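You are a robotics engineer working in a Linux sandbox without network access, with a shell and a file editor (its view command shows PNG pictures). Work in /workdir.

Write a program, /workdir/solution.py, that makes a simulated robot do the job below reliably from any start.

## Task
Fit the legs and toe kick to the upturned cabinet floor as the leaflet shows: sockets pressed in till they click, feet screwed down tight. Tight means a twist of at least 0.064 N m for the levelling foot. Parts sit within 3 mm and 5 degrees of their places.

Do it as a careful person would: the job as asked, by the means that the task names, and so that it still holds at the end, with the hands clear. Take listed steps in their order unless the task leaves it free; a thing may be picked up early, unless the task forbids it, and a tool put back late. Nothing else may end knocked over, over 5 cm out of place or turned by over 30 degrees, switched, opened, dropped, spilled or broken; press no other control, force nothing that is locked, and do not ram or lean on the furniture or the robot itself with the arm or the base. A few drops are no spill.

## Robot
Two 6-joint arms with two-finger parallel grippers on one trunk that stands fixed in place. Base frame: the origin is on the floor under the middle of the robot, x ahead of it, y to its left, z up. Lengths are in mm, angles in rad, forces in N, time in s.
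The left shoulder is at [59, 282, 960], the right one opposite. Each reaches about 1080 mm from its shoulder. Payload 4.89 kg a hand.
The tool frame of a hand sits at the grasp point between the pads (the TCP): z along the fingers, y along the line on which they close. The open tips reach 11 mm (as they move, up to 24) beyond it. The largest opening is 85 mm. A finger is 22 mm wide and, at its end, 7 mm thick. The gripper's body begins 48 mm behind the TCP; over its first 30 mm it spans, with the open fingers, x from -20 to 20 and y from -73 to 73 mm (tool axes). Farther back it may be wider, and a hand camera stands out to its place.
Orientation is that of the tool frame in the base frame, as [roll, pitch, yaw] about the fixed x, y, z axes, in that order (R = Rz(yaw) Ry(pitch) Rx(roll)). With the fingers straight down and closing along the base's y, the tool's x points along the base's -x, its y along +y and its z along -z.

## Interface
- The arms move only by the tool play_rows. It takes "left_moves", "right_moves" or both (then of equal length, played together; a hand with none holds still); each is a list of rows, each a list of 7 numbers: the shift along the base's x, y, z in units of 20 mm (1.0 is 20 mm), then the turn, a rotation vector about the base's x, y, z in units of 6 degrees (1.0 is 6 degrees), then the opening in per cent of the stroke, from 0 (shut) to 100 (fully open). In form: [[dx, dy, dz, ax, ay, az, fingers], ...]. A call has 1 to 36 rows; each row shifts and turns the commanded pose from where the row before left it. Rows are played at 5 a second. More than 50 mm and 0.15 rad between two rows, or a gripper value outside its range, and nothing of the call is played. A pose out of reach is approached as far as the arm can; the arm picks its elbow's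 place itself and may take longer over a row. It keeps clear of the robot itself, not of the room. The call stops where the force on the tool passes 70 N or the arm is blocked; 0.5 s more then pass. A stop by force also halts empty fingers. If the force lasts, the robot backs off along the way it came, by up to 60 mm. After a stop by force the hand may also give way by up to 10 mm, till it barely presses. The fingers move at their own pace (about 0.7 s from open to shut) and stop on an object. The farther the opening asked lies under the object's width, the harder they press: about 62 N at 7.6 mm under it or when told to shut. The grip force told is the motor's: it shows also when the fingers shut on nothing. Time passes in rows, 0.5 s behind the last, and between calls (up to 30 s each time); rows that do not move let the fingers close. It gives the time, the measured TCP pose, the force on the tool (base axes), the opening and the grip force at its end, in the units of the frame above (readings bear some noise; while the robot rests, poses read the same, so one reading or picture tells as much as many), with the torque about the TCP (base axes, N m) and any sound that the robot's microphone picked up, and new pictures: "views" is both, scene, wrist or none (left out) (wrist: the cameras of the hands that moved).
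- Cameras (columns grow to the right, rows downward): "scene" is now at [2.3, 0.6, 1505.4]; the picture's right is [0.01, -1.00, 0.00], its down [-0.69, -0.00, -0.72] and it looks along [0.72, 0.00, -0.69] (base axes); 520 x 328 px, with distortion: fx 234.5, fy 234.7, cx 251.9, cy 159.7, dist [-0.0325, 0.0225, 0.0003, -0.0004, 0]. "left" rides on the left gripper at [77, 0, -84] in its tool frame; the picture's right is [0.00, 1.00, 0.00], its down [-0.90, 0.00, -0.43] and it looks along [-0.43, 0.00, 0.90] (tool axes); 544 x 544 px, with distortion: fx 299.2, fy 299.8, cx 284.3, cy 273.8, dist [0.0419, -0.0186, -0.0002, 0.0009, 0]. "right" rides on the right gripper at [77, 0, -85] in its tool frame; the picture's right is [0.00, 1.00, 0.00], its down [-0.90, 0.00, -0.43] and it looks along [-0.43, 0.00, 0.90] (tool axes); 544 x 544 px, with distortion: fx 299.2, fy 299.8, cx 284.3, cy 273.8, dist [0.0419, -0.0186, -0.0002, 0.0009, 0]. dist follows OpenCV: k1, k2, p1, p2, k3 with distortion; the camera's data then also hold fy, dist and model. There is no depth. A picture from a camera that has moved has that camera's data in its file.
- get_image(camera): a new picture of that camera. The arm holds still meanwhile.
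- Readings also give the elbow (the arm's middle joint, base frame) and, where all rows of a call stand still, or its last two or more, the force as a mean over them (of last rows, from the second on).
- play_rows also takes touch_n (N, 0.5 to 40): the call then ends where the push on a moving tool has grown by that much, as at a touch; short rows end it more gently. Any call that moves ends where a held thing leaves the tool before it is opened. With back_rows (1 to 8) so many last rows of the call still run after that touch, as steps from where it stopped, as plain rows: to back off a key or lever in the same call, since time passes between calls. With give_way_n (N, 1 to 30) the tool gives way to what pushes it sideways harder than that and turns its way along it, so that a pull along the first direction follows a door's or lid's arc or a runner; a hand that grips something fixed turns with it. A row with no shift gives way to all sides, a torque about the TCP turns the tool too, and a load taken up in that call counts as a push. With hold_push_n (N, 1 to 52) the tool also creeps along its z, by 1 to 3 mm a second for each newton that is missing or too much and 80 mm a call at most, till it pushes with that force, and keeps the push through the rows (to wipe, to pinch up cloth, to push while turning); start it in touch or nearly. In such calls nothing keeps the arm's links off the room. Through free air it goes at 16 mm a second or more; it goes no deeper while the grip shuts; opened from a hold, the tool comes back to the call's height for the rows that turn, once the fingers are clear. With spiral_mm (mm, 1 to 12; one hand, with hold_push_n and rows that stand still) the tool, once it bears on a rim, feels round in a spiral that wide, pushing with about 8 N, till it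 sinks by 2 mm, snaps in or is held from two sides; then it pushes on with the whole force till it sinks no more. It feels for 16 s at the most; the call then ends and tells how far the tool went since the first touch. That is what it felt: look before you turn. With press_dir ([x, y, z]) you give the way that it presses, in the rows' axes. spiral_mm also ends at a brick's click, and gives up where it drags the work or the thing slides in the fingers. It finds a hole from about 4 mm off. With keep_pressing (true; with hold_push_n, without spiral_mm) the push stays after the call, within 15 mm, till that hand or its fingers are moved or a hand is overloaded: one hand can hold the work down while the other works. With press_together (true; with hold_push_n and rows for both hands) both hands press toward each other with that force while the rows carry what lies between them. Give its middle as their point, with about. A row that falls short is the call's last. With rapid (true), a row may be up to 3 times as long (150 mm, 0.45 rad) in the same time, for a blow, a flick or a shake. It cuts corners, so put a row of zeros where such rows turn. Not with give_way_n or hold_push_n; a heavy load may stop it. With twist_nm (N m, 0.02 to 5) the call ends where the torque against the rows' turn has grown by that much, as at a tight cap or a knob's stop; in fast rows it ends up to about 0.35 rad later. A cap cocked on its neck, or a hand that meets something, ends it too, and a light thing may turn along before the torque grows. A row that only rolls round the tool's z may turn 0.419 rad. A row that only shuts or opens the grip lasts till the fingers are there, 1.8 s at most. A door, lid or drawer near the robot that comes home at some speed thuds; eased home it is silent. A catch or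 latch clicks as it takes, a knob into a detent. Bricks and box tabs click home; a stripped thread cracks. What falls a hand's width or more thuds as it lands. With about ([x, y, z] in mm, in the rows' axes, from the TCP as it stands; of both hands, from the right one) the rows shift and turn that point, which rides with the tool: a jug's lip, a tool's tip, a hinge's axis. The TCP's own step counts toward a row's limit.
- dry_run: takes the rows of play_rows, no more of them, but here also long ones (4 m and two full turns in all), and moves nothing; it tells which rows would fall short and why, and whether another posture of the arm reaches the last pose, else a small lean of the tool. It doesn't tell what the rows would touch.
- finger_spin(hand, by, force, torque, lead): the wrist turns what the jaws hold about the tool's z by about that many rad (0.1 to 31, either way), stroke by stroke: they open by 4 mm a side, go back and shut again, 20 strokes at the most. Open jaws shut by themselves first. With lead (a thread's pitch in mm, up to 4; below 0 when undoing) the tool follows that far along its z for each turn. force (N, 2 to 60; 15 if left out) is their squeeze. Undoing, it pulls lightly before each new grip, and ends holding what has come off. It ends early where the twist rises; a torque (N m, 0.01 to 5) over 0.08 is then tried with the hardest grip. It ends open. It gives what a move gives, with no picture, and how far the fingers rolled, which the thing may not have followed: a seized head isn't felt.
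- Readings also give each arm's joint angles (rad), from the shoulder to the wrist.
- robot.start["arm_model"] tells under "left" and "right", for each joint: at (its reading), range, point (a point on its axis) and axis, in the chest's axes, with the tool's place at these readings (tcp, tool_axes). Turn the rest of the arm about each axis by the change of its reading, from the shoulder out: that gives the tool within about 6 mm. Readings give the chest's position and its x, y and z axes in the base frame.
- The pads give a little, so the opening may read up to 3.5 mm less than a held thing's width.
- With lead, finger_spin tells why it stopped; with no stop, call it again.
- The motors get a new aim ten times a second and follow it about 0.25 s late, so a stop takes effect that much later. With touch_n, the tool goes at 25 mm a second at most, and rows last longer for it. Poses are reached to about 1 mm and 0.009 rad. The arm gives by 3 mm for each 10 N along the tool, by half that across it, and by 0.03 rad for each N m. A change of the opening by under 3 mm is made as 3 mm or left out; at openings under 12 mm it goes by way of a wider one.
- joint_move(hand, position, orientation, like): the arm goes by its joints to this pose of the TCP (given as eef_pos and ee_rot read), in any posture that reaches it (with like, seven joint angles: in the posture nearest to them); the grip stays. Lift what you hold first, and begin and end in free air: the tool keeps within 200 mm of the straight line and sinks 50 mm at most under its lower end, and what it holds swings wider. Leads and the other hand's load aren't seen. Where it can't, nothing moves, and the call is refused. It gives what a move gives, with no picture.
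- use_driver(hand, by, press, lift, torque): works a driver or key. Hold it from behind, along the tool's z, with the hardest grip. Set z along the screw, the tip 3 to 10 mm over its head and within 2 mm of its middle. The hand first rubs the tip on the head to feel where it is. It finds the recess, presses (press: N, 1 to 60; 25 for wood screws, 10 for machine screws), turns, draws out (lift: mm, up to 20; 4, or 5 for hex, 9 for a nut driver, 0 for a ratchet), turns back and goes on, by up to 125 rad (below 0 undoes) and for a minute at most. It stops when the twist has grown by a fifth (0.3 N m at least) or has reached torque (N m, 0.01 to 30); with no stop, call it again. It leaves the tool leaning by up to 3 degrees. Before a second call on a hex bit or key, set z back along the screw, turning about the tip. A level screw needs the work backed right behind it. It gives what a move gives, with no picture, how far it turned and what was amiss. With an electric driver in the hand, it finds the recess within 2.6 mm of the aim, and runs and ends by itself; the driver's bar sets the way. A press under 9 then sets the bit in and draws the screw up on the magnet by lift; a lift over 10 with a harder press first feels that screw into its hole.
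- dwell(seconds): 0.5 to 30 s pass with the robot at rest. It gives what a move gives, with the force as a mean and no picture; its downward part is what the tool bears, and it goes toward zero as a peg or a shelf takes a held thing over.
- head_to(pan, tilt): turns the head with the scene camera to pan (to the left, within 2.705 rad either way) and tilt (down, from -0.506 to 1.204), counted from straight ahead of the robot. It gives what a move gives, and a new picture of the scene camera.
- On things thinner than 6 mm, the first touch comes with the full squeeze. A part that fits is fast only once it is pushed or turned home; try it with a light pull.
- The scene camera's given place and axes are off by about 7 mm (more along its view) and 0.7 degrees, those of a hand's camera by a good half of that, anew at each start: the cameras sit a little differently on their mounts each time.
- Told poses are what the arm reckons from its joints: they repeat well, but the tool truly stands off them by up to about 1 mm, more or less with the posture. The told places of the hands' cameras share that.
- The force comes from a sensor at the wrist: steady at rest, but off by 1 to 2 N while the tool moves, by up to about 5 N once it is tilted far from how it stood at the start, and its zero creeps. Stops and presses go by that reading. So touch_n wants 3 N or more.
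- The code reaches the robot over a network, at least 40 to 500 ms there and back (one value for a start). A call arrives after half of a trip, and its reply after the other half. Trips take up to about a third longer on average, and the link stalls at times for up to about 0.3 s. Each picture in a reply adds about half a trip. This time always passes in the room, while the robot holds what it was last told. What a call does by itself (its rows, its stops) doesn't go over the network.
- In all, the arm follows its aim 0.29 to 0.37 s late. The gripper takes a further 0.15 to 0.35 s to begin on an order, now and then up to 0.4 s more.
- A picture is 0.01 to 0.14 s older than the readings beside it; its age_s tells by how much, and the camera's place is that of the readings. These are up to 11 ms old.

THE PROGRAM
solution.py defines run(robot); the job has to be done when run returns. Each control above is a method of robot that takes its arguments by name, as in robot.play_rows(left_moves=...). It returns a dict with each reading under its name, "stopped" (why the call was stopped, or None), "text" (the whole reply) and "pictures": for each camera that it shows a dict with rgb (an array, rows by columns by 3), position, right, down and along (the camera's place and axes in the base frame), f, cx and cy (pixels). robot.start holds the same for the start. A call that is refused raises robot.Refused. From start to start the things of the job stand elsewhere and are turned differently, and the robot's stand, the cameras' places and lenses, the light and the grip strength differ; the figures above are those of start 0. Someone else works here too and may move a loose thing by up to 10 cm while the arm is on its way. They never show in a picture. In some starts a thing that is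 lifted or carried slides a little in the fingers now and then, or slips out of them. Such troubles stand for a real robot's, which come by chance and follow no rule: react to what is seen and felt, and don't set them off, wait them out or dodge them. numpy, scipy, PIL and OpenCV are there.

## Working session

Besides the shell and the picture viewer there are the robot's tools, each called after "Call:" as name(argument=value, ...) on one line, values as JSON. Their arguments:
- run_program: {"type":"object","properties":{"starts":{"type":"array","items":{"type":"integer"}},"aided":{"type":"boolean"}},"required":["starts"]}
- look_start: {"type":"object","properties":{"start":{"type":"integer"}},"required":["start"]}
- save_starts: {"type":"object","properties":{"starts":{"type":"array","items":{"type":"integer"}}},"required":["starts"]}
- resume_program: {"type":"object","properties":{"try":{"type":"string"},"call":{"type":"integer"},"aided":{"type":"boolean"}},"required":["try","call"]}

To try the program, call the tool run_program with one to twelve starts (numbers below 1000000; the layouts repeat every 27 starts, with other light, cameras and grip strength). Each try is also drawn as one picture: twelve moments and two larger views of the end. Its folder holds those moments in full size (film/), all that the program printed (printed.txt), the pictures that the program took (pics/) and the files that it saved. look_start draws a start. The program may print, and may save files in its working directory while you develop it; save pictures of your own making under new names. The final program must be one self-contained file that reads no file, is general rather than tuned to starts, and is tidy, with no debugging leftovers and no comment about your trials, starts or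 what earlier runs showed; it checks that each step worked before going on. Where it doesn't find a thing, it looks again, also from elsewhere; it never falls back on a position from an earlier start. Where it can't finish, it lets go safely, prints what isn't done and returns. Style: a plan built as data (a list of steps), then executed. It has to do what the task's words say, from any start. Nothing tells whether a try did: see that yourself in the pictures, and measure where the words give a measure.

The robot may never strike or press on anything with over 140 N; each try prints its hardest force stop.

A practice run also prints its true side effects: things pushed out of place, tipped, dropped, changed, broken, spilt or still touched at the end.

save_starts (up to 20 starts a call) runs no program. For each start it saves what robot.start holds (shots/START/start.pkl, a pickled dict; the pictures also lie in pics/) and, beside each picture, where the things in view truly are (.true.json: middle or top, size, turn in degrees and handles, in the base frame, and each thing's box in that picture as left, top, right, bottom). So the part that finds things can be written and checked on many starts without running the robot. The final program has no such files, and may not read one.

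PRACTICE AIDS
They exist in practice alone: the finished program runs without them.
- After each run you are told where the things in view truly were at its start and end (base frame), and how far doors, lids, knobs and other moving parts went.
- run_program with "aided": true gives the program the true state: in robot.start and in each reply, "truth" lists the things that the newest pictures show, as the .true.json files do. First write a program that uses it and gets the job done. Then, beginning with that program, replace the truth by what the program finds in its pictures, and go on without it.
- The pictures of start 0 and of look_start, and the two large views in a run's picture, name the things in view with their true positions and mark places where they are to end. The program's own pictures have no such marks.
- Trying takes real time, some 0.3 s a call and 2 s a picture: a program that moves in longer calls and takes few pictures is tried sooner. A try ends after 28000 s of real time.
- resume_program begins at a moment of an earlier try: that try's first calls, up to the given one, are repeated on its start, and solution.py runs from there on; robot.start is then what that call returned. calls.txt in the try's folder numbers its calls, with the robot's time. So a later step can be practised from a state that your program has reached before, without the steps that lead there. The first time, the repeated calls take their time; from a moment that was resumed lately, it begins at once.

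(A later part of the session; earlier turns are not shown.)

```bash
cd /workdir; cat src/50_job.py
```

```text
# ---------------------------------------------------------------- the job

RESTING = np.array([4, 4, 0.3, 1.5 * DEG, 1.5 * DEG, 10 * DEG])     # how far off a part may be that lies loose
SEATED = np.array([1, 1, 2, 0.7 * DEG, 0.7 * DEG, 10 * DEG])         # and one that is in its seat
WHOLE_VIEW = np.array([-70, 0, 180])        # where the hand stands, from a long part's middle, to see both its ends
TIGHT = 0.15        # N m; the twist to which a foot is screwed down


class Job:
    def __init__(self, robot):
        self.robot = robot
        self.arms = self.left, self.right = Arm(robot, 'left'), Arm(robot, 'right')
        self.bench = Bench()
        self.overviews = {}
        self.unscrewed = dict.fromkeys(STATIONS, THREAD)
        self.attempt = 0

    def carry_out(self, step):
        setback = None
        for self.attempt in range(8):
            try:
                if setback:
                    self.recover(setback)
                step.action(self, *step.arguments)
                return True
            except (Setback, self.robot.Refused) as error:
                setback = error
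        print(f'Gave up: {setback}.')
        return False

    def recover(self, setback):
        """Empties the hands, and looks again where things are not as they were thought to be."""
        for arm in self.arms:
            if arm.held:
                self.put_down(arm, self.bench.rests(arm.held.kind))
        if getattr(setback, 'point', None) is not None:
            self.look_around(setback.point)

    def withdraw(self):
        """Sets down what is still held and takes both hands clear."""
        for arm in sorted(self.arms, key=lambda arm: -arm.pose[0, 3]):
            try:
                if arm.held:
                    self.put_down(arm, self.bench.rests(arm.held.kind))
                self.drive(arm, arm.parking())
            except (Setback, self.robot.Refused):
                if arm.held:
                    arm.play(arm.through([shift(-250 * Z) @ arm.pose], step=4), touch_n=4)
                    arm.play(opening=arm.width + PLAY, rest=1)
                arm.play(arm.through([backed(arm.pose, 100)]))

    # ------------------------------------------------------------ moving

    def drive(self, arm, goal, opening=None, look=False):
        if look or not arm.at(goal, 1):
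            arm.play(route(arm, goal, max(arm.width, opening or 0), self.bench), opening, rest=int(not look), look=look)
            self.check_grip(arm)
            if not arm.at(goal):
                arm.play(arm.through([shift(25 * Z) @ arm.pose]))
                raise Setback(f'the {arm.name} hand was stopped on its way', place_of(arm.pose))

    def travel(self, arm, goal, opening=None, look=False):
        """The same, with the other arm out of the way."""
        other = self.left if arm is self.right else self.right
        if not other.at(other.parking(), 30):
            self.drive(other, other.parking())
        self.drive(arm, goal, opening, look)

    def check_grip(self, arm):
        if arm.held and not arm.gripping():
            lost, arm.held = arm.load(), None
            arm.play(arm.through([backed(arm.pose, 40)]))
            raise Setback(f'a {lost.kind.name} slipped out of the fingers', lost.middle)

    def nearer_arm(self, point):
        return self.left if point[1] > self.bench.panel.pose[1, 3] else self.right

    # ------------------------------------------------------------ looking

    def look_from(self, arm, point, yaw=0.0):
        """A picture with the fingers down at a point, or as near to it as the hand may go."""
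        for back in range(0, 400, 30):
            pose = arm.pointing_down(point + back * unit((arm.base - point) * [1, 1, 0]), yaw)
            if (pose[2, 2] < -0.85 and arm.posture(pose).possible()
                    and clearance(arm, pose, OPEN, self.bench.things(), arm.held) > MARGIN):
                break
        self.travel(arm, pose, None if arm.held else OPEN, look=True)
        return arm.view

    def follow_panel(self, arm, views=None):
        """Keeps track of the panel in the arm's newest pictures, and finds it anew if it has gone too far for that."""
        bench = self.bench
        if not bench.track(views or [arm.view], [arm.load()] if arm.held else []):
            views = [self.look_from(arm, place_of(bench.panel.pose) + [-110, y, 240]) for y in (90, -90)]
            bench.move_panel(spot_panel(views))
            bench.track(views)
            raise Setback('the panel has moved', bench.panel.middle)

    def find_panel(self, name):
        """Finds the panel, and from it how this hand's camera sits on its mount."""
        arm = getattr(self, name)
        x, y = ((690, 20), (620, 130), (720, -90))[self.attempt % 3]
        views = [self.look_from(arm, np.array([x, arm.side * y, 975]))]
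        panel = spot_panel(views)
        views += [self.look_from(arm, place_of(panel) + [x, arm.side * y, z], arm.side * yaw * DEG)
                  for x, y, z, yaw in ((-60, 20, 182, 90), (-10, 100, 182, -90), (-20, 110, 132, -20))]
        mount, pose = calibrated(views, panel)
        if agreement(Thing(PANEL, pose), views)[0] < SURE:
            raise Setback('the panel is not in sight')
        arm.mount, arm.wood, self.overviews[arm] = mount, wood_level(views, Thing(PANEL, pose)), views[2:]
        self.bench.panel, self.bench.fixtures = Thing(PANEL, pose), [Thing(TABLE, pose)]

    def look_over_side(self, name):
        arm = getattr(self, name)
        self.overviews[arm] += [self.look_from(arm, place_of(self.bench.panel.pose) + [x, arm.side * y, 192])
                                for x, y in ((-110, 480), (10, 490), (130, 480), (120, 270), (10, 250), (-110, 250))]

    def list_parts(self):
        bench = self.bench
        bench.fixtures.append(spot_leaflet(sum(self.overviews.values(), []), bench.panel.pose))
        for arm in self.arms:
            corners = place_of(bench.panel.pose) + [[-230, arm.side * 140, 0], [350, arm.side * 570, 0]]
            bench.take_stock(self.overviews.pop(arm), corners.min(0), corners.max(0))

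    def look_around(self, point):
        """Takes stock anew within a hand's length or two of a point."""
        arm, point = self.nearer_arm(point), self.bench.onto_table(point)
        views = [self.look_from(arm, np.array([point[0] + x, point[1] + y, 965]))
                 for x, y in ((-60, -70), (-60, 70), (70, 70), (70, -70))]
        self.follow_panel(arm, views)
        self.bench.take_stock(views, *self.bench.onto_table([point - 200, point + 200]))

    def spare_parts(self, kind):
        """The loose parts of a kind, searching the table if none is known; one that lies on the panel goes first."""
        bench = self.bench
        points = bench.unexplained[::-1] + [place_of(bench.panel.pose) + [x, y, 0]
                                            for y in (0, 260, -260, 480, -480) for x in (-90, 150)]
        while not (parts := [part for part in bench.loose if part.kind is kind]):
            if not points:
                raise Setback(f'no {kind.name} is in sight')
            self.look_around(points[0])
            points = [point for point in points if length((point - points[0])[:2]) > 90]
        return [part for part in parts if bench.on_panel(part)][:1] or parts

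    def behold(self, arm, part, slack=RESTING):
        """Measures a part anew in the arm's newest picture; gives the move that takes it there."""
        seen = max((settled(part.kind, part.pose, [arm.view], self.bench.things(part), slack, **search)
                    for search in ({}, {'rough': (), 'fine': (8, 6, 4, 3, 2, 1.5)})), key=lambda thing: thing.merit)
        if seen.merit < THERE:
            raise Setback(f'a {part.kind.name} is not where it was', part.middle)
        if angle_between(axis_of(seen.pose), Z) < 2.5 * DEG:
            seen.pose = shift(seen.middle) @ swing(axis_of(seen.pose), Z) @ shift(-seen.middle) @ seen.pose
        before, part.pose = part.pose, seen.pose
        spin = yaw_of(inverse(before) @ part.pose) if part.kind in ROUND_GRIPPED else 0.0
        return part.pose @ turn(Z, -spin) @ inverse(before)

    def behold_whole(self, arm, part):
        """The same from far enough off to see both ends of a long part."""
        self.look_from(arm, part.middle + WHOLE_VIEW)
        return self.behold(arm, part)

    def check_neighbours(self, arm, part):
        for other in self.bench.loose:
            others = self.bench.things(other)
            if other is not part and length(other.middle - part.middle) < 130 and arm.view.sight(other.middle, others) > 0.6:
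                if settled(other.kind, other.pose, [arm.view], others, RESTING).merit < 0.7 * THERE:
                    raise Setback(f'a {other.kind.name} is not where it was', other.middle)

    def gauge(self, arm):
        """Measures in the arm's newest picture how the held part sits in the fingers; tells whether it could."""
        seen = gauged(arm.load(), arm.view, self.bench.things())
        if seen.merit > HELD:
            arm.held.pose = inverse(arm.pose) @ seen.pose
        return seen.merit > HELD

    # ------------------------------------------------------------ handling

    def grip(self, arm, part, tool, width):
        """Takes a last look at a part, feels in along the fingers and closes them; gives the part's pose in the hand."""
        if part.kind is BOARD:
            tool = self.behold_whole(arm, part) @ tool
        self.travel(arm, backed(tool), width + PLAY, look=True)
        tool = self.behold(arm, part) @ tool
        self.check_neighbours(arm, part)
        if clearance(arm, tool, width + PLAY, self.bench.things(part)) < -1:
            raise Setback(f'there is no room to grip the {part.kind.name} this way')
        arm.play(arm.through([backed(tool, 50)]), rest=1)
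        arm.unloaded = arm.force
        if not arm.play(arm.line(backed(tool, 50), tool, step=4.5), touch_n=5):
            short = length(place_of(tool - arm.pose))
            arm.play(arm.through([backed(arm.pose, 2 if short < 4 else STANDOFF)]))
            if short >= 4:
                raise Setback(f'the fingers met something on their way to a {part.kind.name}', part.middle)
        arm.play(opening=width - SQUEEZE, rest=3)
        if not arm.gripping() or arm.width > width + 7:
            self.open_and_leave(arm, width)
            raise Setback(f'the fingers did not close on the {part.kind.name}', part.middle)
        return inverse(tool @ shift(place_of(inverse(tool) @ arm.pose) * [1, 0, 1])) @ part.pose

    def open_and_leave(self, arm, width):
        arm.play(opening=max(width + PLAY, arm.width + 6), rest=1)
        arm.play(arm.through([backed(arm.pose)], step=25), look=True)

    def comes_free(self, arm):
        """Lifts the held part a little; if the panel would come with it, goes back down."""
        start = arm.pose
        arm.play(arm.through([shift(14 * Z) @ start], step=5), rest=1)
        self.check_grip(arm)
        fast = arm.unloaded[2] - arm.force[2] > (9 if arm.held.kind is BOARD else 4.5)
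        if fast:
            arm.play(arm.through([start], step=5))
        return not fast

    def pick_up(self, transfer):
        arm, part = transfer.arm, transfer.part
        arm.held = Thing(part.kind, self.grip(arm, part, transfer.tool, transfer.width))
        self.bench.loose.remove(part)
        start, lifts = arm.pose, shift(np.arange(25, 111, 5)[:, None] * Z)
        low = ((gaps(carried(lifts @ part.pose, part.kind.cloud), 0, self.bench.things()).min(1) < 10)[:-1]
               & arm.posture(lifts @ start).possible()[1:])
        if not self.comes_free(arm):
            self.let_go(arm, self.bench.local(part.pose), RESTING)
            raise Setback(f'the {part.kind.name} is held fast', part.middle)
        arm.play(arm.through([lifts[np.argmin(np.r_[low, False])] @ start], step=10))
        self.check_grip(arm)

    def aim(self, arm, targets, entry):
        """The best of the tool poses that put the held part at one of some poses in the panel's frame."""
        tools = self.bench.panel.pose @ targets @ inverse(arm.held.pose)
        costs = stance(arm, tools, np.full(len(tools), round(arm.width)), self.bench.things(), entry)
        if not np.isfinite(costs).any():
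            raise Setback(f'the {arm.held.kind.name} cannot be set down as it is held')
        return tools[np.argmin(costs + 0.3 * length(turn_between(arm.pose, tools)))]

    def line_up(self, arm, targets, seat, support=None):
        """Measures the held part and its place in one picture and brings it over it; gives the tool pose that puts it in."""
        bench, above = self.bench, shift(seat.entry * Z)
        tool = self.aim(arm, targets, seat.entry)
        rim = np.array([*arm.load(tool).pose[:2, 3], PANEL_TOP + seat.rim])
        self.travel(arm, vantage(arm, above @ tool, rim + 9 * Z, bench), look=True)
        if not self.gauge(arm):
            raise Setback(f'the {arm.held.kind.name} does not sit in the fingers as it should')
        self.follow_panel(arm)
        tool = self.aim(arm, targets, seat.entry)
        if support:
            seen = fitted(support, [arm.view], [1, 1, 0.2, 0.4 * DEG, 0.4 * DEG, DEG], [*bench.things(), arm.load()], (3, 2, 1.5))
            tool = shift((carried(seen @ inverse(support.pose), rim[None])[0] - rim) * [1, 1, 0]) @ tool
        self.travel(arm, above @ tool)
        return tool

    def lower(self, arm, tool, beyond=5.0):
        """Lowers the held part toward a tool pose until it bears; tells how far short of that pose it stays."""
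        arm.unloaded, arm.heard = arm.force, ''
        start = shift((arm.pose[2, 3] - tool[2, 3]) * Z) @ tool
        arm.play(arm.line(start, shift(-beyond * Z) @ tool, step=3), touch_n=4)
        self.check_grip(arm)
        return arm.pose[2, 3] - tool[2, 3]

    def meet_tongues(self, arm, tool):
        """Lowers the toe kick a little in front of the tongues, then brings its back against them."""
        ahead, against, free = shift(np.outer([-2.5, 2.0, 0.5], self.bench.panel.pose[:3, 0]) + 32 * Z) @ tool
        if self.lower(arm, ahead, beyond=0) < 3:
            arm.play(arm.through([against, free], step=1.5), rest=1)

    def let_go(self, arm, local, slack):
        """Opens the hand, leaves, and checks that the part stays at a pose in the panel's frame."""
        part, arm.held = arm.load(), None
        self.bench.loose.append(part)
        self.open_and_leave(arm, arm.width)
        if part.kind is BOARD:
            self.look_from(arm, part.middle + WHOLE_VIEW)
        self.follow_panel(arm)
        part.pose = self.bench.panel.pose @ local
        self.behold(arm, part, slack)

    def put_down(self, arm, rests):
        """Leaves the held part on the panel, in one of some poses."""
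        kind = arm.held.kind
        self.check_grip(arm)
        if not len(rests):
            raise Setback(f'there is no room to put the {kind.name} down')
        targets = np.concatenate([twins(kind, rest, 18 if kind in ROUND_GRIPPED else None) for rest in rests])
        tool = self.line_up(arm, targets, Seat(0, 12, 0))
        self.lower(arm, tool, beyond=8)
        arm.relax()
        self.let_go(arm, self.bench.local(arm.load(tool).pose), RESTING)

    def insert(self, arm, kind, tool, searching):
        """Feels the held part into its seat, if asked to also in a spiral; tells whether it is home."""
        def home():
            return 'snap' in arm.heard if kind is SOCKET else arm.load().pose[2, 3] - PANEL_TOP < seat.height + seat.entered

        seat = SEATS[kind]
        if kind is BOARD:
            self.meet_tongues(arm, tool)
        self.lower(arm, tool)
        for push in seat.pushes:
            if not home():
                arm.play(rest=10, hold_push_n=push, press_dir=[0, 0, -1])
        arm.relax()
        if not home():      # it may only have slid in the fingers
            arm.play(look=True)
            self.gauge(arm)
        if searching and not home():
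            arm.play(rest=10, hold_push_n=max(seat.pushes), press_dir=[0, 0, -1], spiral_mm=3)
            arm.relax()
        self.check_grip(arm)
        return home()

    def put_in(self, arm, kind, place):
        seat, bench = SEATS[kind], self.bench
        for searching in (False, True, True):
            tool = self.line_up(arm, twins(kind, seat_of(kind, place)), seat, bench.fitted.get((seat.support, place)))
            target = bench.local(arm.load(tool).pose)
            if self.insert(arm, kind, tool, searching) or not self.comes_free(arm):
                return self.let_go(arm, target, SEATED)
            arm.play(arm.through([shift((seat.entry + 15) * Z) @ tool], step=6))
            self.check_grip(arm)
        raise Setback(f'the {kind.name} does not go in')

    def nudge(self, arm, part, move):
        """Grips a fitted part, moves it a little within its play and lets go."""
        grips, widths, costs = grips_of(part.kind)
        tools = np.array([part.pose, move @ part.pose])[:, None] @ grips
        costs = costs + stance(arm, tools, widths, self.bench.things(part), 0).sum(0)
        if not np.isfinite(costs.min()):
            raise Setback(f'there is no room to set the {part.kind.name} right')
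        self.grip(arm, part, tools[0, costs.argmin()], widths[costs.argmin()])
        arm.play(arm.line(arm.pose, move @ arm.pose, step=1, turn_step=0.03), rest=1)
        part.pose = move @ part.pose
        self.open_and_leave(arm, widths[costs.argmin()])

    def accept(self, kind, place):
        """Books a part that is seen to sit in its seat; tells whether there is one."""
        bench, seat = self.bench, seat_of(kind, place)
        for part in bench.loose:
            error = inverse(seat) @ bench.local(part.pose)
            spin = wrapped(yaw_of(error), 2 * math.pi / (kind.symmetry or 360))
            if (part.kind is kind and length(error[:2, 3]) < 3.5 and abs(error[2, 3] + 2) < 5
                    and angle_between(axis_of(error), Z) < 5 * DEG and abs(spin) < (4 if kind in (SOCKET, BOARD) else 31) * DEG):
                bench.loose.remove(part)
                part.pose = bench.panel.pose @ seat @ turn(Z, spin * (kind is CLIP))
                bench.fitted[kind, place] = part
                return True
        return False

    # ------------------------------------------------------------ steps

    def fit(self, kind, place):
        """Brings a part to its seat, by way of rests on the panel where one grip will not do."""
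        for _ in range(5):
            if self.accept(kind, place):
                return
            parts = self.spare_parts(kind)
            transfer = plan_transfer(self.arms, self.bench, parts, seat_of(kind, place))
            if not np.isfinite(transfer.cost):
                raise Setback(f'no {kind.name} can be reached', parts[0].middle)
            self.pick_up(transfer)
            if transfer.rest is None:
                self.put_in(transfer.arm, kind, place)
            else:
                self.put_down(transfer.arm, transfer.rest[None])
        raise Setback(f'the {kind.name} does not stay in its place')

    def tighten(self, place):
        """Screws a foot down in strokes about its own axis, and at the thread's end in small steps until the wrist feels the twist."""
        bench, foot, width = self.bench, self.bench.fitted[FOOT, place], HOLDS[FOOT][0].width
        strokes = plan_strokes(self.arms, foot, bench.things(foot))
        arm, angle, left = strokes.arm, strokes.entry, self.unscrewed[place]

        def tool_at(angles):
            return shift(place_of(foot.pose)) @ turn(Z, angles) @ strokes.grip

        def open_and_swing(to, *then):
            way = tool_at(np.linspace(angle, to, math.ceil(abs(to - angle) / strokes.step + 0.01) + 1)[1:])
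            arm.play([arm.pose, *way], [width + PLAY + 3] * (len(way) + 2) + list(then), rest=1 + len(then))

        def screw(by, pace, rest):
            start, parts = arm.pose, np.linspace(0, by, math.ceil(by / pace) + 1)[1:]
            turns = shift(-1.15 * LEAD * parts[:, None] * Z) @ turn(Z, -parts, place_of(start @ inverse(strokes.grip)))
            arm.play(turns @ start, rest=rest, twist_nm=2 * TIGHT)
            return by / 2 + wrapped(-yaw_of(arm.pose @ inverse(start)) - by / 2)

        self.grip(arm, foot, tool_at(angle), width)
        gripped_at, untwisted, stiff, tight = angle, arm.torque[2], False, False
        for _ in range(50):
            feeling = stiff or left < 0.2
            if angle - strokes.last < 0.06 or (feeling and gripped_at - angle > 0.6):   # the torque's zero drifts as the hand turns
                open_and_swing(strokes.first, width - SQUEEZE)
                angle, gripped_at, untwisted = strokes.first, strokes.first, arm.torque[2]
            if not arm.gripping():
                break
            by, pace = (np.clip(-left / 4, 0.05, 0.3), 0.07) if feeling else (left - 0.15, strokes.step)
            turned = screw(min(by, angle - strokes.last), pace, rest=3 * feeling)
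            angle, foot.pose = angle - turned, shift(-turned * LEAD * Z) @ foot.pose
            left = self.unscrewed[place] = left - turned
            halted = 'torque grew' in arm.stopped
            stiff, tight = stiff or halted, feeling and (halted or arm.torque[2] - untwisted > (TIGHT if left < 0 else 2 * TIGHT))
            if tight or left < -2 * math.pi:
                break
        open_and_swing(strokes.entry)
        arm.play(arm.through([backed(arm.pose)], step=25), look=True)
        foot.pose = bench.panel.pose @ shift(-LEAD * (THREAD - max(left, 0)) * Z) @ seat_of(FOOT, place)
        self.follow_panel(arm)
        self.behold(arm, foot)
        if not tight or left > 1:
            raise Setback('the foot is not down tight')

    def straighten(self, place):
        """Turns a clip on its leg until its tongue faces the front."""
        bench, clip = self.bench, self.bench.fitted[CLIP, place]
        arm = self.nearer_arm(clip.middle)
        for allowed in (2.5, 2.5, 3, 4):
            tongue = carried(clip.pose, np.array([[-40, 0, 25]]))[0]
            self.travel(arm, vantage(arm, arm.pointing_down(tongue + 60 * Z), tongue, bench, clip), OPEN, look=True)
            self.follow_panel(arm)
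            self.behold(arm, clip, [0.5, 0.5, 0.5, 0.3 * DEG, 0.3 * DEG, 15 * DEG])
            error = yaw_of(bench.local(clip.pose))
            if abs(error) < allowed * DEG:
                return
            self.nudge(arm, clip, turn(Z, -error, place_of(clip.pose)))
        raise Setback('the clip does not face the front')

    def centre(self, place):
        """Slides the toe kick on its tongues until its ends are flush with the panel's sides."""
        bench, board = self.bench, self.bench.fitted[BOARD, place]
        for allowed in (1.0, 1.0, 1.5, 2.0):
            self.look_from(self.left, board.middle + WHOLE_VIEW)
            self.follow_panel(self.left)
            self.behold(self.left, board, [3, 5, 0.5, 0.5 * DEG, 0.5 * DEG, 3 * DEG])
            error = bench.local(board.pose)[1, 3]
            if abs(error) < allowed:
                return
            self.nudge(self.left, board, shift(-error * bench.panel.pose[:3, 1]))
        raise Setback('the toe kick is not flush with the panel')


@dataclass(frozen=True)
class Step:
    name: str
    action: object
    arguments: tuple = ()


FAR_FROM_LEFT_FIRST = ('rear right', 'rear left', 'front right', 'front left')
FAR_FROM_RIGHT_FIRST = ('rear left', 'rear right', 'front left', 'front right')
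FRONT = ('front right', 'front left')
PLAN = [
    Step('find the panel with the right camera', Job.find_panel, ('right',)),
    Step('look over the right side', Job.look_over_side, ('right',)),
    Step('find the panel with the left camera', Job.find_panel, ('left',)),
    Step('look over the left side', Job.look_over_side, ('left',)),
    Step('list the parts', Job.list_parts),
    *(Step(f'press in the {place} socket', Job.fit, (SOCKET, place)) for place in FAR_FROM_LEFT_FIRST),
    *(Step(f'put in the {place} leg', Job.fit, (LEG, place)) for place in FAR_FROM_RIGHT_FIRST),
    *(Step(f'slide on the {place} clip', Job.fit, (CLIP, place)) for place in FRONT),
    *(Step(f'set on the {place} foot', Job.fit, (FOOT, place)) for place in FAR_FROM_RIGHT_FIRST),
    *(Step(f'screw down the {place} foot', Job.tighten, (place,)) for place in sorted(STATIONS, key=lambda place: 'left' in place)),
    *(Step(f'straighten the {place} clip', Job.straighten, (place,)) for place in FRONT),
    Step('slide the toe kick down on the tongues', Job.fit, (BOARD, 'front')),
    Step('centre the toe kick', Job.centre, ('front',)),
]


def run(robot):
    job = Job(robot)
    undone = list(itertools.dropwhile(job.carry_out, PLAN))
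    job.withdraw()
    for step in undone:
        print(f'Not done: {step.name}.')
```

```bash
cd /workdir; cat src/20_vision.py src/25_search.py
```

```text
# ---------------------------------------------------------------- pictures

INDEPENDENT = 30    # the edge points of a thing in one picture err together, and count as no more than so many


class View:
    """A picture of a hand's camera."""

    def __init__(self, picture, arm):
        self.picture, self.arm = picture, arm
        axes = np.array([picture['right'], picture['down'], picture['along']]).T
        self.told = frame(Rotation.from_matrix(axes).as_matrix(), picture['position'])
        self.gripper = Thing(gripper(round(arm.width)), arm.pose)
        self.image = cv2.GaussianBlur(picture['rgb'].astype(np.float32), (0, 0), 0.7)
        self.mounted(arm.mount)

    def mounted(self, mount):
        self.pose = self.told @ mount
        self.eye = place_of(self.pose)
        return self

    def imagined(self, tool):
        """The same camera with the tool at another pose."""
        view = copy.copy(self)
        view.told = tool @ inverse(self.gripper.pose) @ self.told
        view.gripper = Thing(gripper(round(self.arm.width)), tool)
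        return view.mounted(self.arm.mount)

    def pixels(self, points):
        local = (points - self.eye) @ self.pose[:3, :3]
        x, y = np.moveaxis(np.clip(local[..., :2] / np.maximum(local[..., 2:], 1), -1.5, 1.5), -1, 0)
        lens, r2 = self.picture, x * x + y * y
        k1, k2, p1, p2 = lens['dist'][:4]
        gain = 1 + k1 * r2 + k2 * r2 * r2
        return np.stack([lens['f'] * (x * gain + 2 * p1 * x * y + p2 * (r2 + 2 * x * x)) + lens['cx'],
                         lens['fy'] * (y * gain + p1 * (r2 + 2 * y * y) + 2 * p2 * x * y) + lens['cy']], -1)

    def frames(self, pixels, margin=4):
        return ((pixels > margin) & (pixels < np.array(self.image.shape[1::-1]) - 1 - margin)).all(-1)

    @cached_property
    def warmth(self):
        """High for wood, low for the grey, black and white parts."""
        return cv2.GaussianBlur(np.log((self.image[..., 0] + 8) / (self.image[..., 2] + 8)), (0, 0), 0.8)

    @cached_property
    def grey(self):
        return self.warmth < self.arm.wood - 0.25

    @cached_property
    def cutout(self):
        """The grey things alone, without the edges inside them or those of the wood."""
        return (100 * np.clip((self.arm.wood - 0.15 - self.warmth) / 0.2, 0, 1)).astype(np.float32)

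    def lookup(self, image, points, outside=False):
        pixels = self.pixels(points)
        framed = self.frames(pixels)
        column, row = np.where(framed[:, None], pixels + 0.5, 0).astype(int).T
        return np.where(framed, image[row, column], outside)

    def sample(self, image, pixels, how=cv2.INTER_LINEAR):
        return cv2.remap(image, pixels.astype(np.float32), None, how)

    def silhouette(self, things, grow=0):
        mask = np.zeros(self.image.shape[:2], np.uint8)
        for thing in things:
            for solid in thing.kind.solids:
                corners = self.pixels(carried(thing.pose, solid.reshape(-1, 3)))
                cv2.fillConvexPoly(mask, cv2.convexHull(corners.round().astype(np.int32)), 1)
        return cv2.dilate(mask, np.ones((2 * grow + 1,) * 2, np.uint8)) > 0

    def shows(self, points, others):
        """Which points lie in the picture and behind none of some things."""
        free, rays = self.frames(self.pixels(points)), unit(points - self.eye)
        for other in (self.gripper, *others):
            index = np.flatnonzero(free & (length(np.cross(rays, other.middle - self.eye)) < other.kind.size))
            if len(index):
                local = carried(inverse(other.pose), np.vstack([self.eye, points[index]]))
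                free[index] = ~other.kind.mesh.hides(local[0], local[1:])
        return free

    def shown(self, thing, others=()):
        """Points, directions and weights of those edges of a thing that this picture can show."""
        points, tangents, weights = thing.kind.mesh.shown(carried(inverse(thing.pose), self.eye[None])[0])
        points, tangents = carried(thing.pose, points), tangents @ thing.pose[:3, :3].T
        free = self.shows(points, [other for other in others if other is not thing])
        return points[free], tangents[free], weights[free]

    def sight(self, point, others):
        """How well this view shows the surroundings of a point; 0 if they are mostly hidden."""
        share = self.shows(point + np.vstack([circle(25, -8, count=10), circle(20, 15, count=6)]), others).mean()
        return (share > 0.5) * share ** 3 * 200 / length(point - self.eye)

    def edges(self, points, tangents, reach, rough=False):
        """Searches across each predicted edge: pixels, normals, offsets of the edges found, their strengths."""
        pixels = self.pixels(points)
        along = unit(self.pixels(points + 0.1 * tangents) - pixels)
        normals = along[:, ::-1] * [-1, 1]
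        steps = np.arange(-reach - 1, reach + 1.01, 0.5)
        lines = pixels[:, None] + steps[:, None] * normals[:, None]
        image, how = (self.cutout, cv2.INTER_LINEAR) if rough else (self.image, cv2.INTER_CUBIC)
        profile = np.atleast_3d(sum(self.sample(image, lines + aside * along[:, None], how) for aside in (-1.5, 0, 1.5)) / 3)
        slope = length(profile[:, 2:] - profile[:, :-2])
        before, here, after, steps = slope[:, :-2], slope[:, 1:-1], slope[:, 2:], steps[2:-2]
        merit = ((here >= before) & (here > after)) * np.sqrt(here) * np.exp(-0.5 * (steps / (0.6 * reach)) ** 2)
        best = np.arange(len(points)), merit.argmax(1)
        curve = np.minimum(before[best] - 2 * here[best] + after[best], -1e-6)
        found = merit[best] > 0
        offsets = np.where(found, steps[best[1]] + 0.25 * (before[best] - after[best]) / curve, 0)
        return pixels, normals, offsets, found * np.clip((here[best] - 2) / 8, 0, 1)

    def leverage(self, points, normals):
        """How far each point's pixel moves along its normal when the point moves by 1 mm."""
        local = (points - self.eye) @ self.pose[:3, :3]
        inward = -(normals * local[:, :2]).sum(1) / local[:, 2]
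        return np.c_[normals, inward] @ self.pose[:3, :3].T * self.picture['f'] / local[:, 2:]

    def plan(self, image, grid):
        """An image of this view laid over a grid of points, and where it shows them."""
        pixels = self.pixels(grid)
        blind = self.sample(self.silhouette([self.gripper], 6).astype(np.uint8), pixels, cv2.INTER_NEAREST)
        return self.sample(image, pixels), self.frames(pixels) & (blind == 0)


def fitted(thing, views, slack, others=(), reaches=(5, 3, 2, 1.5, 1.5), axes=np.eye(3), rough=False, riders=()):
    """The pose at which the edges of a thing, and of the riders fixed to it, match the pictures.

    slack tells how far it may be off, along and about the given axes, through its middle. Blur makes a thing
    look a little smaller or larger, so its apparent size is fitted too and says little about its distance.
    """
    group = [Thing(member.kind, member.pose) for member in (thing, *riders)]
    others = [other for other in others if other not in (thing, *riders)] + group
    stiffness, moved = np.diag(1 / np.square([*slack, 0.5 / thing.kind.size])), np.zeros(7)
    for reach in reaches:
        middle = group[0].middle
        levers, offsets, strengths = [np.zeros((0, 7))], [np.zeros(0)], [np.zeros(0)]
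        for view, member in itertools.product(views, group):
            points, tangents, weights = view.shown(member, others)
            if len(points):
                _, normals, offset, strength = view.edges(points, tangents, reach, rough)
                lever = view.leverage(points, normals)
                levers.append(np.c_[lever @ axes, np.cross(points - middle, lever) @ axes, ((points - middle) * lever).sum(1)])
                offsets.append(offset)
                strength = strength * (weights == 1 if rough else weights)
                strengths.append(strength * min(1, INDEPENDENT / (strength.sum() + 1)))
        levers, offsets, strengths = map(np.concatenate, (levers, offsets, strengths))
        step = np.zeros(7)
        for scale in (reach, reach / 2, reach / 4, reach / 4):
            weighted = levers.T * strengths / (1 + ((offsets - levers @ step) / scale) ** 2)
            step = np.linalg.solve(weighted @ levers + stiffness, weighted @ offsets - stiffness @ moved)
        moved[:6] += step[:6]
        for member in group:
            member.pose = shift(axes @ step[:3]) @ turn(axes @ step[3:6], about=middle) @ member.pose
    return group[0].pose


def agreement(thing, views, others=()):
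    """The share of a thing's predicted edges that the pictures bear out, and how many there are."""
    borne = total = 0.0
    for view in views:
        points, tangents, weights = view.shown(thing, others)
        if len(points):
            _, _, offsets, strengths = view.edges(points, tangents, 2)
            borne += weights @ (np.minimum(2 * strengths, 1) * np.exp(-0.5 * (offsets / 0.9) ** 2))
            total += weights.sum()
    return borne / (total + 8), total


def level_grid(low, high, z):
    return np.stack(np.meshgrid(np.arange(low[0], high[0], 2.0), np.arange(low[1], high[1], 2.0), [z], indexing='ij'), -1)[:, :, 0]


def best_match(plan, grid, pattern, yaws):
    """The pose at which a pattern, a function of x and y in its own frame, matches a plan best."""
    cells = level_grid((-250, -250), (251, 251), 0)
    trials = []
    for yaw in yaws:
        match = cv2.filter2D(plan.astype(np.float32), -1, pattern((cells @ turn(Z, yaw)[:3, :3])[..., :2]).astype(np.float32),
                             borderType=cv2.BORDER_CONSTANT)
        trials.append((match.max(), yaw, np.unravel_index(match.argmax(), match.shape)))
    _, yaw, cell = max(trials)
    return shift(grid[cell]) @ turn(Z, yaw)


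def spot_panel(views):
    """Rough pose of the panel: a bright board with its pattern of dark holes."""
    def detail(image):
        return np.clip(cv2.GaussianBlur(image, (0, 0), 2.5) - cv2.GaussianBlur(image, (0, 0), 7.5), -0.04, 0.04)

    def pattern(cells):
        holes = np.min([length(cells - hole) for hole in PEG_HOLES], axis=0) < 5
        return detail(0.4 * (abs(cells) < (135, 150)).all(-1) - holes)

    grid, seen = level_grid((450, -450), (1150, 450), PANEL_TOP), 0
    for view in views:
        brightness, known = view.plan(np.log(view.image.sum(2) + 30), grid)
        seen += detail(brightness) * ndimage.binary_erosion(known, iterations=10)
    return best_match(seen, grid, pattern, np.arange(-36, 36.1, 1.5) * DEG)


def calibrated(views, panel):
    """How the camera sits on its mount and where the panel lies, from pictures of the panel."""
    def poses(values):
        return shift(values[:3]) @ turn(values[3:6]), shift([*values[6:8], 0]) @ panel @ turn(Z, values[8])

    def errors(values):
        mount, pose = poses(values)
        misses = [strengths * ((view.mounted(mount).pixels(carried(pose, points)) - found) * normals).sum(1)
                  for view, points, found, normals, strengths in matches]
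        return np.concatenate([*misses, values[:6] / np.repeat([4, 0.5 * DEG], 3)])

    values = np.zeros(9)
    for reach in (24, 24, 16, 10, 6, 4, 2, 2):
        mount, pose = poses(values)
        matches = []
        for view in views:
            points, tangents, _ = view.mounted(mount).shown(Thing(PANEL, pose))
            pixels, normals, offsets, strengths = view.edges(points, tangents, reach)
            matches.append((view, carried(inverse(pose), points), pixels + offsets[:, None] * normals, normals, strengths))
        values = least_squares(errors, values, loss='cauchy', f_scale=reach / 5, x_scale='jac', max_nfev=15).x
    errors(values)
    return poses(values)


# ---------------------------------------------------------------- finding things

FREE = np.repeat([6.0, 12 * DEG], 3)
STANDING = np.array([6, 6, 0.3, 0.05 * DEG, 0.05 * DEG, 5 * DEG])
CELL = 3.0
SURE = 0.52     # the share of its edges that a thing has to show to be recognised
THERE = 0.42    # to count as still being there
HELD = 0.3      # and to be measured between the fingers


def wood_level(views, panel):
    return np.median(np.concatenate([view.warmth[view.silhouette([panel]) & ~view.silhouette([view.gripper], 4)]
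                                     for view in views]))


def grey_votes(views, points, known):
    """In how many views each point looks grey with no known thing to account for it; 0 if any shows wood."""
    index, votes = np.arange(len(points)), np.zeros(len(points), int)
    for view in views:
        blind = view.silhouette([view.gripper, *known], 3)
        grey = ndimage.binary_fill_holes(view.grey & ~blind)
        verdict = view.lookup(np.where(blind, 0, 2 * grey.astype(int) - 1), points[index], 0)
        votes[index] = (votes[index] + verdict) * (verdict >= 0)
        index = index[verdict >= 0]
    return votes


def grey_lumps(views, low, high, known):
    """Clusters of such points in a region, the surest first."""
    ticks = [np.arange(a, b, CELL) for a, b in zip(low, high)]
    points = np.stack(np.meshgrid(*ticks, indexing='ij'), -1).reshape(-1, 3)
    votes = grey_votes(views, points, known)
    solid = ndimage.binary_opening(votes.reshape([len(tick) for tick in ticks]) >= 2, np.ones((2, 2, 1)))
    labels = ndimage.label(solid, np.ones((3, 3, 3)))[0].ravel()
    sizes = np.bincount(labels, (labels > 0) * votes)
    return [points[labels == label] for label in np.argsort(-sizes) if sizes[label] > 300]


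@lru_cache(maxsize=None)
def attitudes(kind):
    """Orientations that cover all the ways a part can lie."""
    rank = np.arange(200)
    height, around = 1 - 2 * rank / rank[-1], rank * math.pi * (3 - math.sqrt(5))
    tilts = turn(np.c_[np.cos(around), np.sin(around), 0 * rank], np.arccos(height))
    spins = np.arange(0, 360 / kind.symmetry, 15) if kind.symmetry in (1, 2) else np.zeros(1)
    return (tilts[:, None] @ turn(Z, spins * DEG)).reshape(-1, 4, 4)


def outline_matches(kind, lump, views, count):
    """The poses, with their errors, in which a part best fills the outlines of a lump."""
    ring = circle(1, 0, count=14)
    normals = [carried(swing(Z, unit(lump.mean(0) - view.eye)), ring) for view in views]
    bounds = np.concatenate([(lump[view.lookup(view.grey, lump)] @ some.T).max(0, initial=-1e4) for view, some in zip(views, normals)])
    normals = np.vstack(normals)
    poses = attitudes(kind).copy()
    corners = np.unique(kind.corners.round(2), axis=0).astype(np.float32)
    extents = (np.r_[normals, [-Z]] @ poses[:, :3, :3]).astype(np.float32).reshape(-1, 3)
    extents = np.concatenate([(part @ corners.T).max(1) for part in np.array_split(extents, 20)]).reshape(len(poses), -1)
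    wanted = bounds - extents[:, :-1]
    poses[:, :3, 3] = wanted @ np.linalg.pinv(normals).T
    lowest = poses[:, 2, 3] - extents[:, -1]
    errors = abs(wanted - place_of(poses) @ normals.T).mean(1) + 0.2 * np.maximum(TABLE_TOP - lowest, 0)
    errors += 0.6 * np.minimum(angle_between(axis_of(poses), Z) / (40 * DEG), 1)
    order = np.argsort(errors)
    matches = []
    for index in np.r_[order[poses[order, 2, 2] > 0.999][:1], order[:150]]:
        if len(matches) < count and not any(alike(kind, poses[index], pose, 20 * DEG) for _, pose in matches):
            matches.append((errors[index], poses[index]))
    return matches


def twins(kind, pose, count=None):
    """The poses in which a thing looks the same, or so many spins of it."""
    count = count or kind.symmetry or 12
    return pose @ turn(Z, np.arange(count) * 2 * math.pi / count)


def alike(kind, a, b, within):
    return length(turn_between(twins(kind, a), b)).min() < within


def best_views(views, point, others, count=3):
    """A few views that show a point's surroundings well, and from different sides."""
    merits = {view: merit for view in views if (merit := view.sight(point, others))}
    chosen = []
    while merits and len(chosen) < count:
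        chosen.append(max(merits, key=merits.get))
        del merits[chosen[-1]]
        for view in merits:
            merits[view] *= min(1.0, 0.2 + angle_between(view.eye - point, chosen[-1].eye - point) / (40 * DEG))
    return chosen


def settled(kind, pose, views, others, slack=FREE, axes=np.eye(3), rough=(9, 6, 4), fine=(4, 3, 2, 1.5)):
    """A roughly placed thing fitted to the pictures: first by its outline against the wood, then by all its edges."""
    thing = Thing(kind, pose)
    thing.pose = fitted(thing, views, slack, others, rough, axes, rough=True)
    thing.pose = fitted(thing, views, slack, others, fine, axes)
    thing.merit = agreement(thing, views, others)[0]
    return thing


def likeliest(things):
    """The best of some fits; where the pictures leave it open, a part stands on its base."""
    return max(things, key=lambda thing: thing.merit + 0.06 * (thing.pose[2, 2] > 0.99))


def polished(thing, views, others):
    """A part fitted anew, also from the poses that are easily mistaken for its own."""
    kind, pose = thing.kind, thing.pose
    upright = shift(thing.middle) @ swing(axis_of(pose), Z) @ shift(-thing.middle) @ pose
    best = likeliest(settled(kind, guess, views, others) for guess in (pose, pose @ turn(X, math.pi, kind.middle), upright))
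    spins = {SOCKET: (90,), LEG: (20, 40), CLIP: (-30, 30)}.get(kind, ())
    return likeliest([best, *(settled(kind, best.pose @ turn(Z, spin * DEG), views, others) for spin in spins)])


def identify(lump, kinds, views, others):
    """The part that explains a lump best, if the views show it at all."""
    views = best_views(views, lump.mean(0), others, 4)
    if len(views) < 2:
        return None
    matches = [(error, kind, pose) for kind in kinds for error, pose in outline_matches(kind, lump, views, 6)]
    matches.sort(key=lambda match: match[0])
    return polished(likeliest(settled(kind, pose, views, others) for _, kind, pose in matches[:12]), views, others)


def gauged(load, view, others):
    """A held part fitted to a picture. It can slide and turn between the pads, but is believed to only on good evidence."""
    closing, grasp = view.gripper.pose[:3, 1], place_of(view.gripper.pose)
    across = unit(np.cross(closing, axis_of(load.pose)))
    axes = np.c_[across, closing, np.cross(across, closing)]
    spin = 0.4 if load.kind is BOARD else 8

    def best_of(poses, slide, tilt):
        slack = [slide / 2, 1, slide, 0.5 * DEG, tilt * DEG, spin * DEG]
        return max((settled(load.kind, pose, [view], others, slack, axes, (), (6, 4, 3, 2, 1.5)) for pose in poses),
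                   key=lambda thing: thing.merit)

    def moved(slides, tilts):
        return [shift(axes @ [x, 0, z]) @ turn(closing, tilt * DEG, grasp) @ load.pose for x, z in slides for tilt in tilts]

    def spins(pose):
        return pose @ turn(Z, np.arange(-30, 30, 10) * DEG) if load.kind is LEG else [pose]

    slides = [(0, z) for z in (0, -3, -6, -10, 3)] + [(x, 0) for x in (-3, 3, -7, 7) if load.kind is not BOARD]
    fits = [best_of([load.pose], 1, 0.4), best_of(moved(slides, [0]), 3, 0.4)]
    if fits[-1].merit < 0.7:
        fits.append(best_of(moved(slides[:3], (-25, -16, -8, -3, 3, 8, 16, 25)), 3, 4))
    fits = [best_of(spins(fit.pose), 0.5, 0.3) for fit in fits]
    return fits[np.argmax([fit.merit - 0.04 * rank for rank, fit in enumerate(fits)])]


def spot_board(views, low, high, others):
    """The toe kick, standing on its long edge: its top shows as a long grey strip."""
    def pattern(cells):
        return 1.5 * (abs(cells) < (8, 150)).all(-1) - 0.5 * (abs(cells) < (20, 165)).all(-1)

    grid = level_grid(low, high, MAT_TOP + 101)
    seen = np.minimum(grey_votes(views, grid.reshape(-1, 3), others), 2).reshape(grid.shape[:2])
    foot = shift(-101 * Z) @ best_match(seen, grid, pattern, np.arange(0, 180, 2) * DEG)
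    guesses = [fitted(Thing(BOARD, foot @ turn(Z, facing)), views, STANDING, others, (10, 8, 5, 3)) for facing in (0, math.pi)]
    return likeliest(settled(BOARD, guess, views, others, rough=()) for guess in guesses)


def spot_leaflet(views, panel):
    """The leaflet on its slanting stand behind the panel: its lower edge shows as a long grey bar."""
    def pattern(cells):
        return 2.0 * (abs(cells - (12, 0)) < (12, 210)).all(-1) - (abs(cells - (4, 0)) < (20, 250)).all(-1)

    grid = level_grid(place_of(panel) + (140, -400, 0), place_of(panel) + (300, 400, 0), TABLE_TOP + 5)
    greys, known = np.array([view.plan(view.grey.astype(np.float32), grid) for view in views]).swapaxes(0, 1)
    edge = best_match(((2 * greys - 1) * known).sum(0) / (known.sum(0) + 1), grid, pattern, [yaw_of(panel)])
    leaflet = Thing(LEAFLET, edge @ turn(Y, 30 * DEG))
    return Thing(LEAFLET, fitted(leaflet, views, [3, 8, 0.5, 0.1 * DEG, 0.3 * DEG, 0.3 * DEG], (), (10, 8, 5, 3)))
```

```bash
cd /workdir; ls runs/017_start90 runs/017_start90/film | head -60; cat dev/tr.sh; dev/tr.sh 017_start90 285 340
```

```text
runs/017_start90:
calls.txt
cases.pkl
film
film.png
log.pkl
pics
printed.txt
solution.py
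trace.txt

runs/017_start90/film:
00_0s.png
01_38s.png
02_129s.png
03_185s.png
04_296s.png
05_413s.png
06_638s.png
07_878s.png
08_1082s.png
09_1270s.png
10_1568s.png
11_1754s.png
#!/bin/bash
# tr.sh RUN a b : trace lines of calls a..b
awk -v a=$2 -v b=$3 '/^\[/{n=substr($1,2)+0} n>=a&&n<=b' /workdir/runs/$1/trace.txt | sed "s/, 'press_dir': \[0, 0, -1\]//" | cut -c1-${4:-170} | head -60
[285 857]     play 1 {'twist_nm': 0.3} z 889.9 F [ 1.1 -0.3  0.3] Tz 0.19 w 49.7 stopped in row 3 (left hand): the torque grew by the amount  
[287 861]   track [-0.2 -0.5 -0.1] [-0.  -0.   0.1] merit 0.85 n 60
[287 861]   behold foot [-0.1  0.4 -0. ] [-0.  -0.  -1.2] merit 0.60 local (94.9 105.4 80.0 y-1.2 t0.0)
[287 861] == straighten the front right clip
[289 870]   track [-2.2 -1.  -0. ] [-0.  -0.  -0.2] merit 0.89 n 86
[289 870]   behold clip [ 0.7 -0.4  0.4] [0.  0.  0.2] merit 0.85 local (-19.3 -105.4 30.4 y-0.2 t0.0)
[289 870] == straighten the front left clip
[291 878]   track [1.8 1.7 0.2] [0.  0.  0.3] merit 0.86 n 96
[291 878]   behold clip [0.5 0.3 0.3] [ 0.  -0.   1.8] merit 0.80 local (-19.5 105.3 30.3 y1.5 t0.0)
[291 878] == slide the toe kick down on the tongues
[291 878]   pick left toe kick (775.0 335.9 749.7 y-89.9 t0.2) lean 0 w 16.0 cost 1.1 
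[292 882]   behold toe kick [0.6 0.5 0. ] [0.2 0.  0.1] merit 0.85 local (3.5 405.4 -18.3 y-90.1 t0.0)
[293 884]   behold toe kick [-0.6  0.   0. ] [ 0.   0.  -0.1] merit 0.87 local (2.9 405.4 -18.3 y-90.1 t0.0)
[298 894]   lifted w 16.1
[299 896]     play 13 {} z 906.4 F [ 0.3  1.4 -0.4] Tz 0.00 w 6.7 stopped in row 6 (left hand): the held thing left the tool;  
[300 897]   !! line_up Setback a toe kick slipped out of the fingers 
[300 897]   RECOVER a toe kick slipped out of the fingers
[300 897]   look_around [723. 183. 871.]
[304 907]   track [-0.5 -2.2 -0. ] [ 0.  -0.   0.3] merit 0.10 n 480
[306 912]   track [-1.5 -0.7 -0.3] [-0.  -0.  -0.4] merit 0.72 n 421
[306 912]   !! look_around Setback the panel has moved 
[306 912]   RECOVER the panel has moved
[306 912]   look_around [ 781. -133.  759.]
[311 929]   track [-1.6 -1.9  0.2] [ 0.  -0.  -0.1] merit 0.93 n 491
[311 929]   loose unexpl []
[311 929]   look_around [ 689. -135.  768.]
[315 940]   track [-0.   0.2  0.1] [-0. -0. -0.] merit 0.92 n 658
[315 940]   loose unexpl []
[315 940]   look_around [ 929. -135.  768.]
[319 951]   track [ 0.4 -0.2  0.1] [0.1 0.  0.1] merit 0.85 n 157
[319 951]   loose unexpl []
[319 951]   look_around [689. 125. 768.]
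[324 968]   track [ 1.4  2.  -0. ] [-0. -0. -0.] merit 0.81 n 502
[324 968]   loose toe kick (706.5 265.2 749.9 y97.0 t0.5) 0.70; unexpl []
[324 968]   pick left toe kick (706.5 265.2 749.9 y97.0 t0.5) lean 0 w 16.0 cost 0.9 
[325 972]   behold toe kick [ 0.6  0.7 -0. ] [0.4 0.2 0.6] merit 0.47 local (-24.6 404.4 -18.2 y90.5 t0.0)
[326 974]   behold toe kick [-0.8 -8.4  0.6] [-4.7 -1.1 -0.5] merit 0.81 local (-26.3 396.2 -17.6 y90.0 t4.8)
[331 984]   lifted w 16.1
[332 986]     play 24 {} z 896.0 F [0.4 1.1 0. ] Tz -0.01 w 7.9 stopped in row 7 (left hand): the held thing left the tool;  
[333 987]   !! line_up Setback a toe kick slipped out of the fingers 
[333 987]   RECOVER a toe kick slipped out of the fingers
[333 987]   look_around [569. 260. 861.]
[337 996]   track [ 0.2 -1.3 -0. ] [ 0.  -0.   0.1] merit 0.73 n 219
[337 996]   loose unexpl [[637.0, 346.0, 781.0]]
[337 996]   look_around [637. 346. 781.]
```

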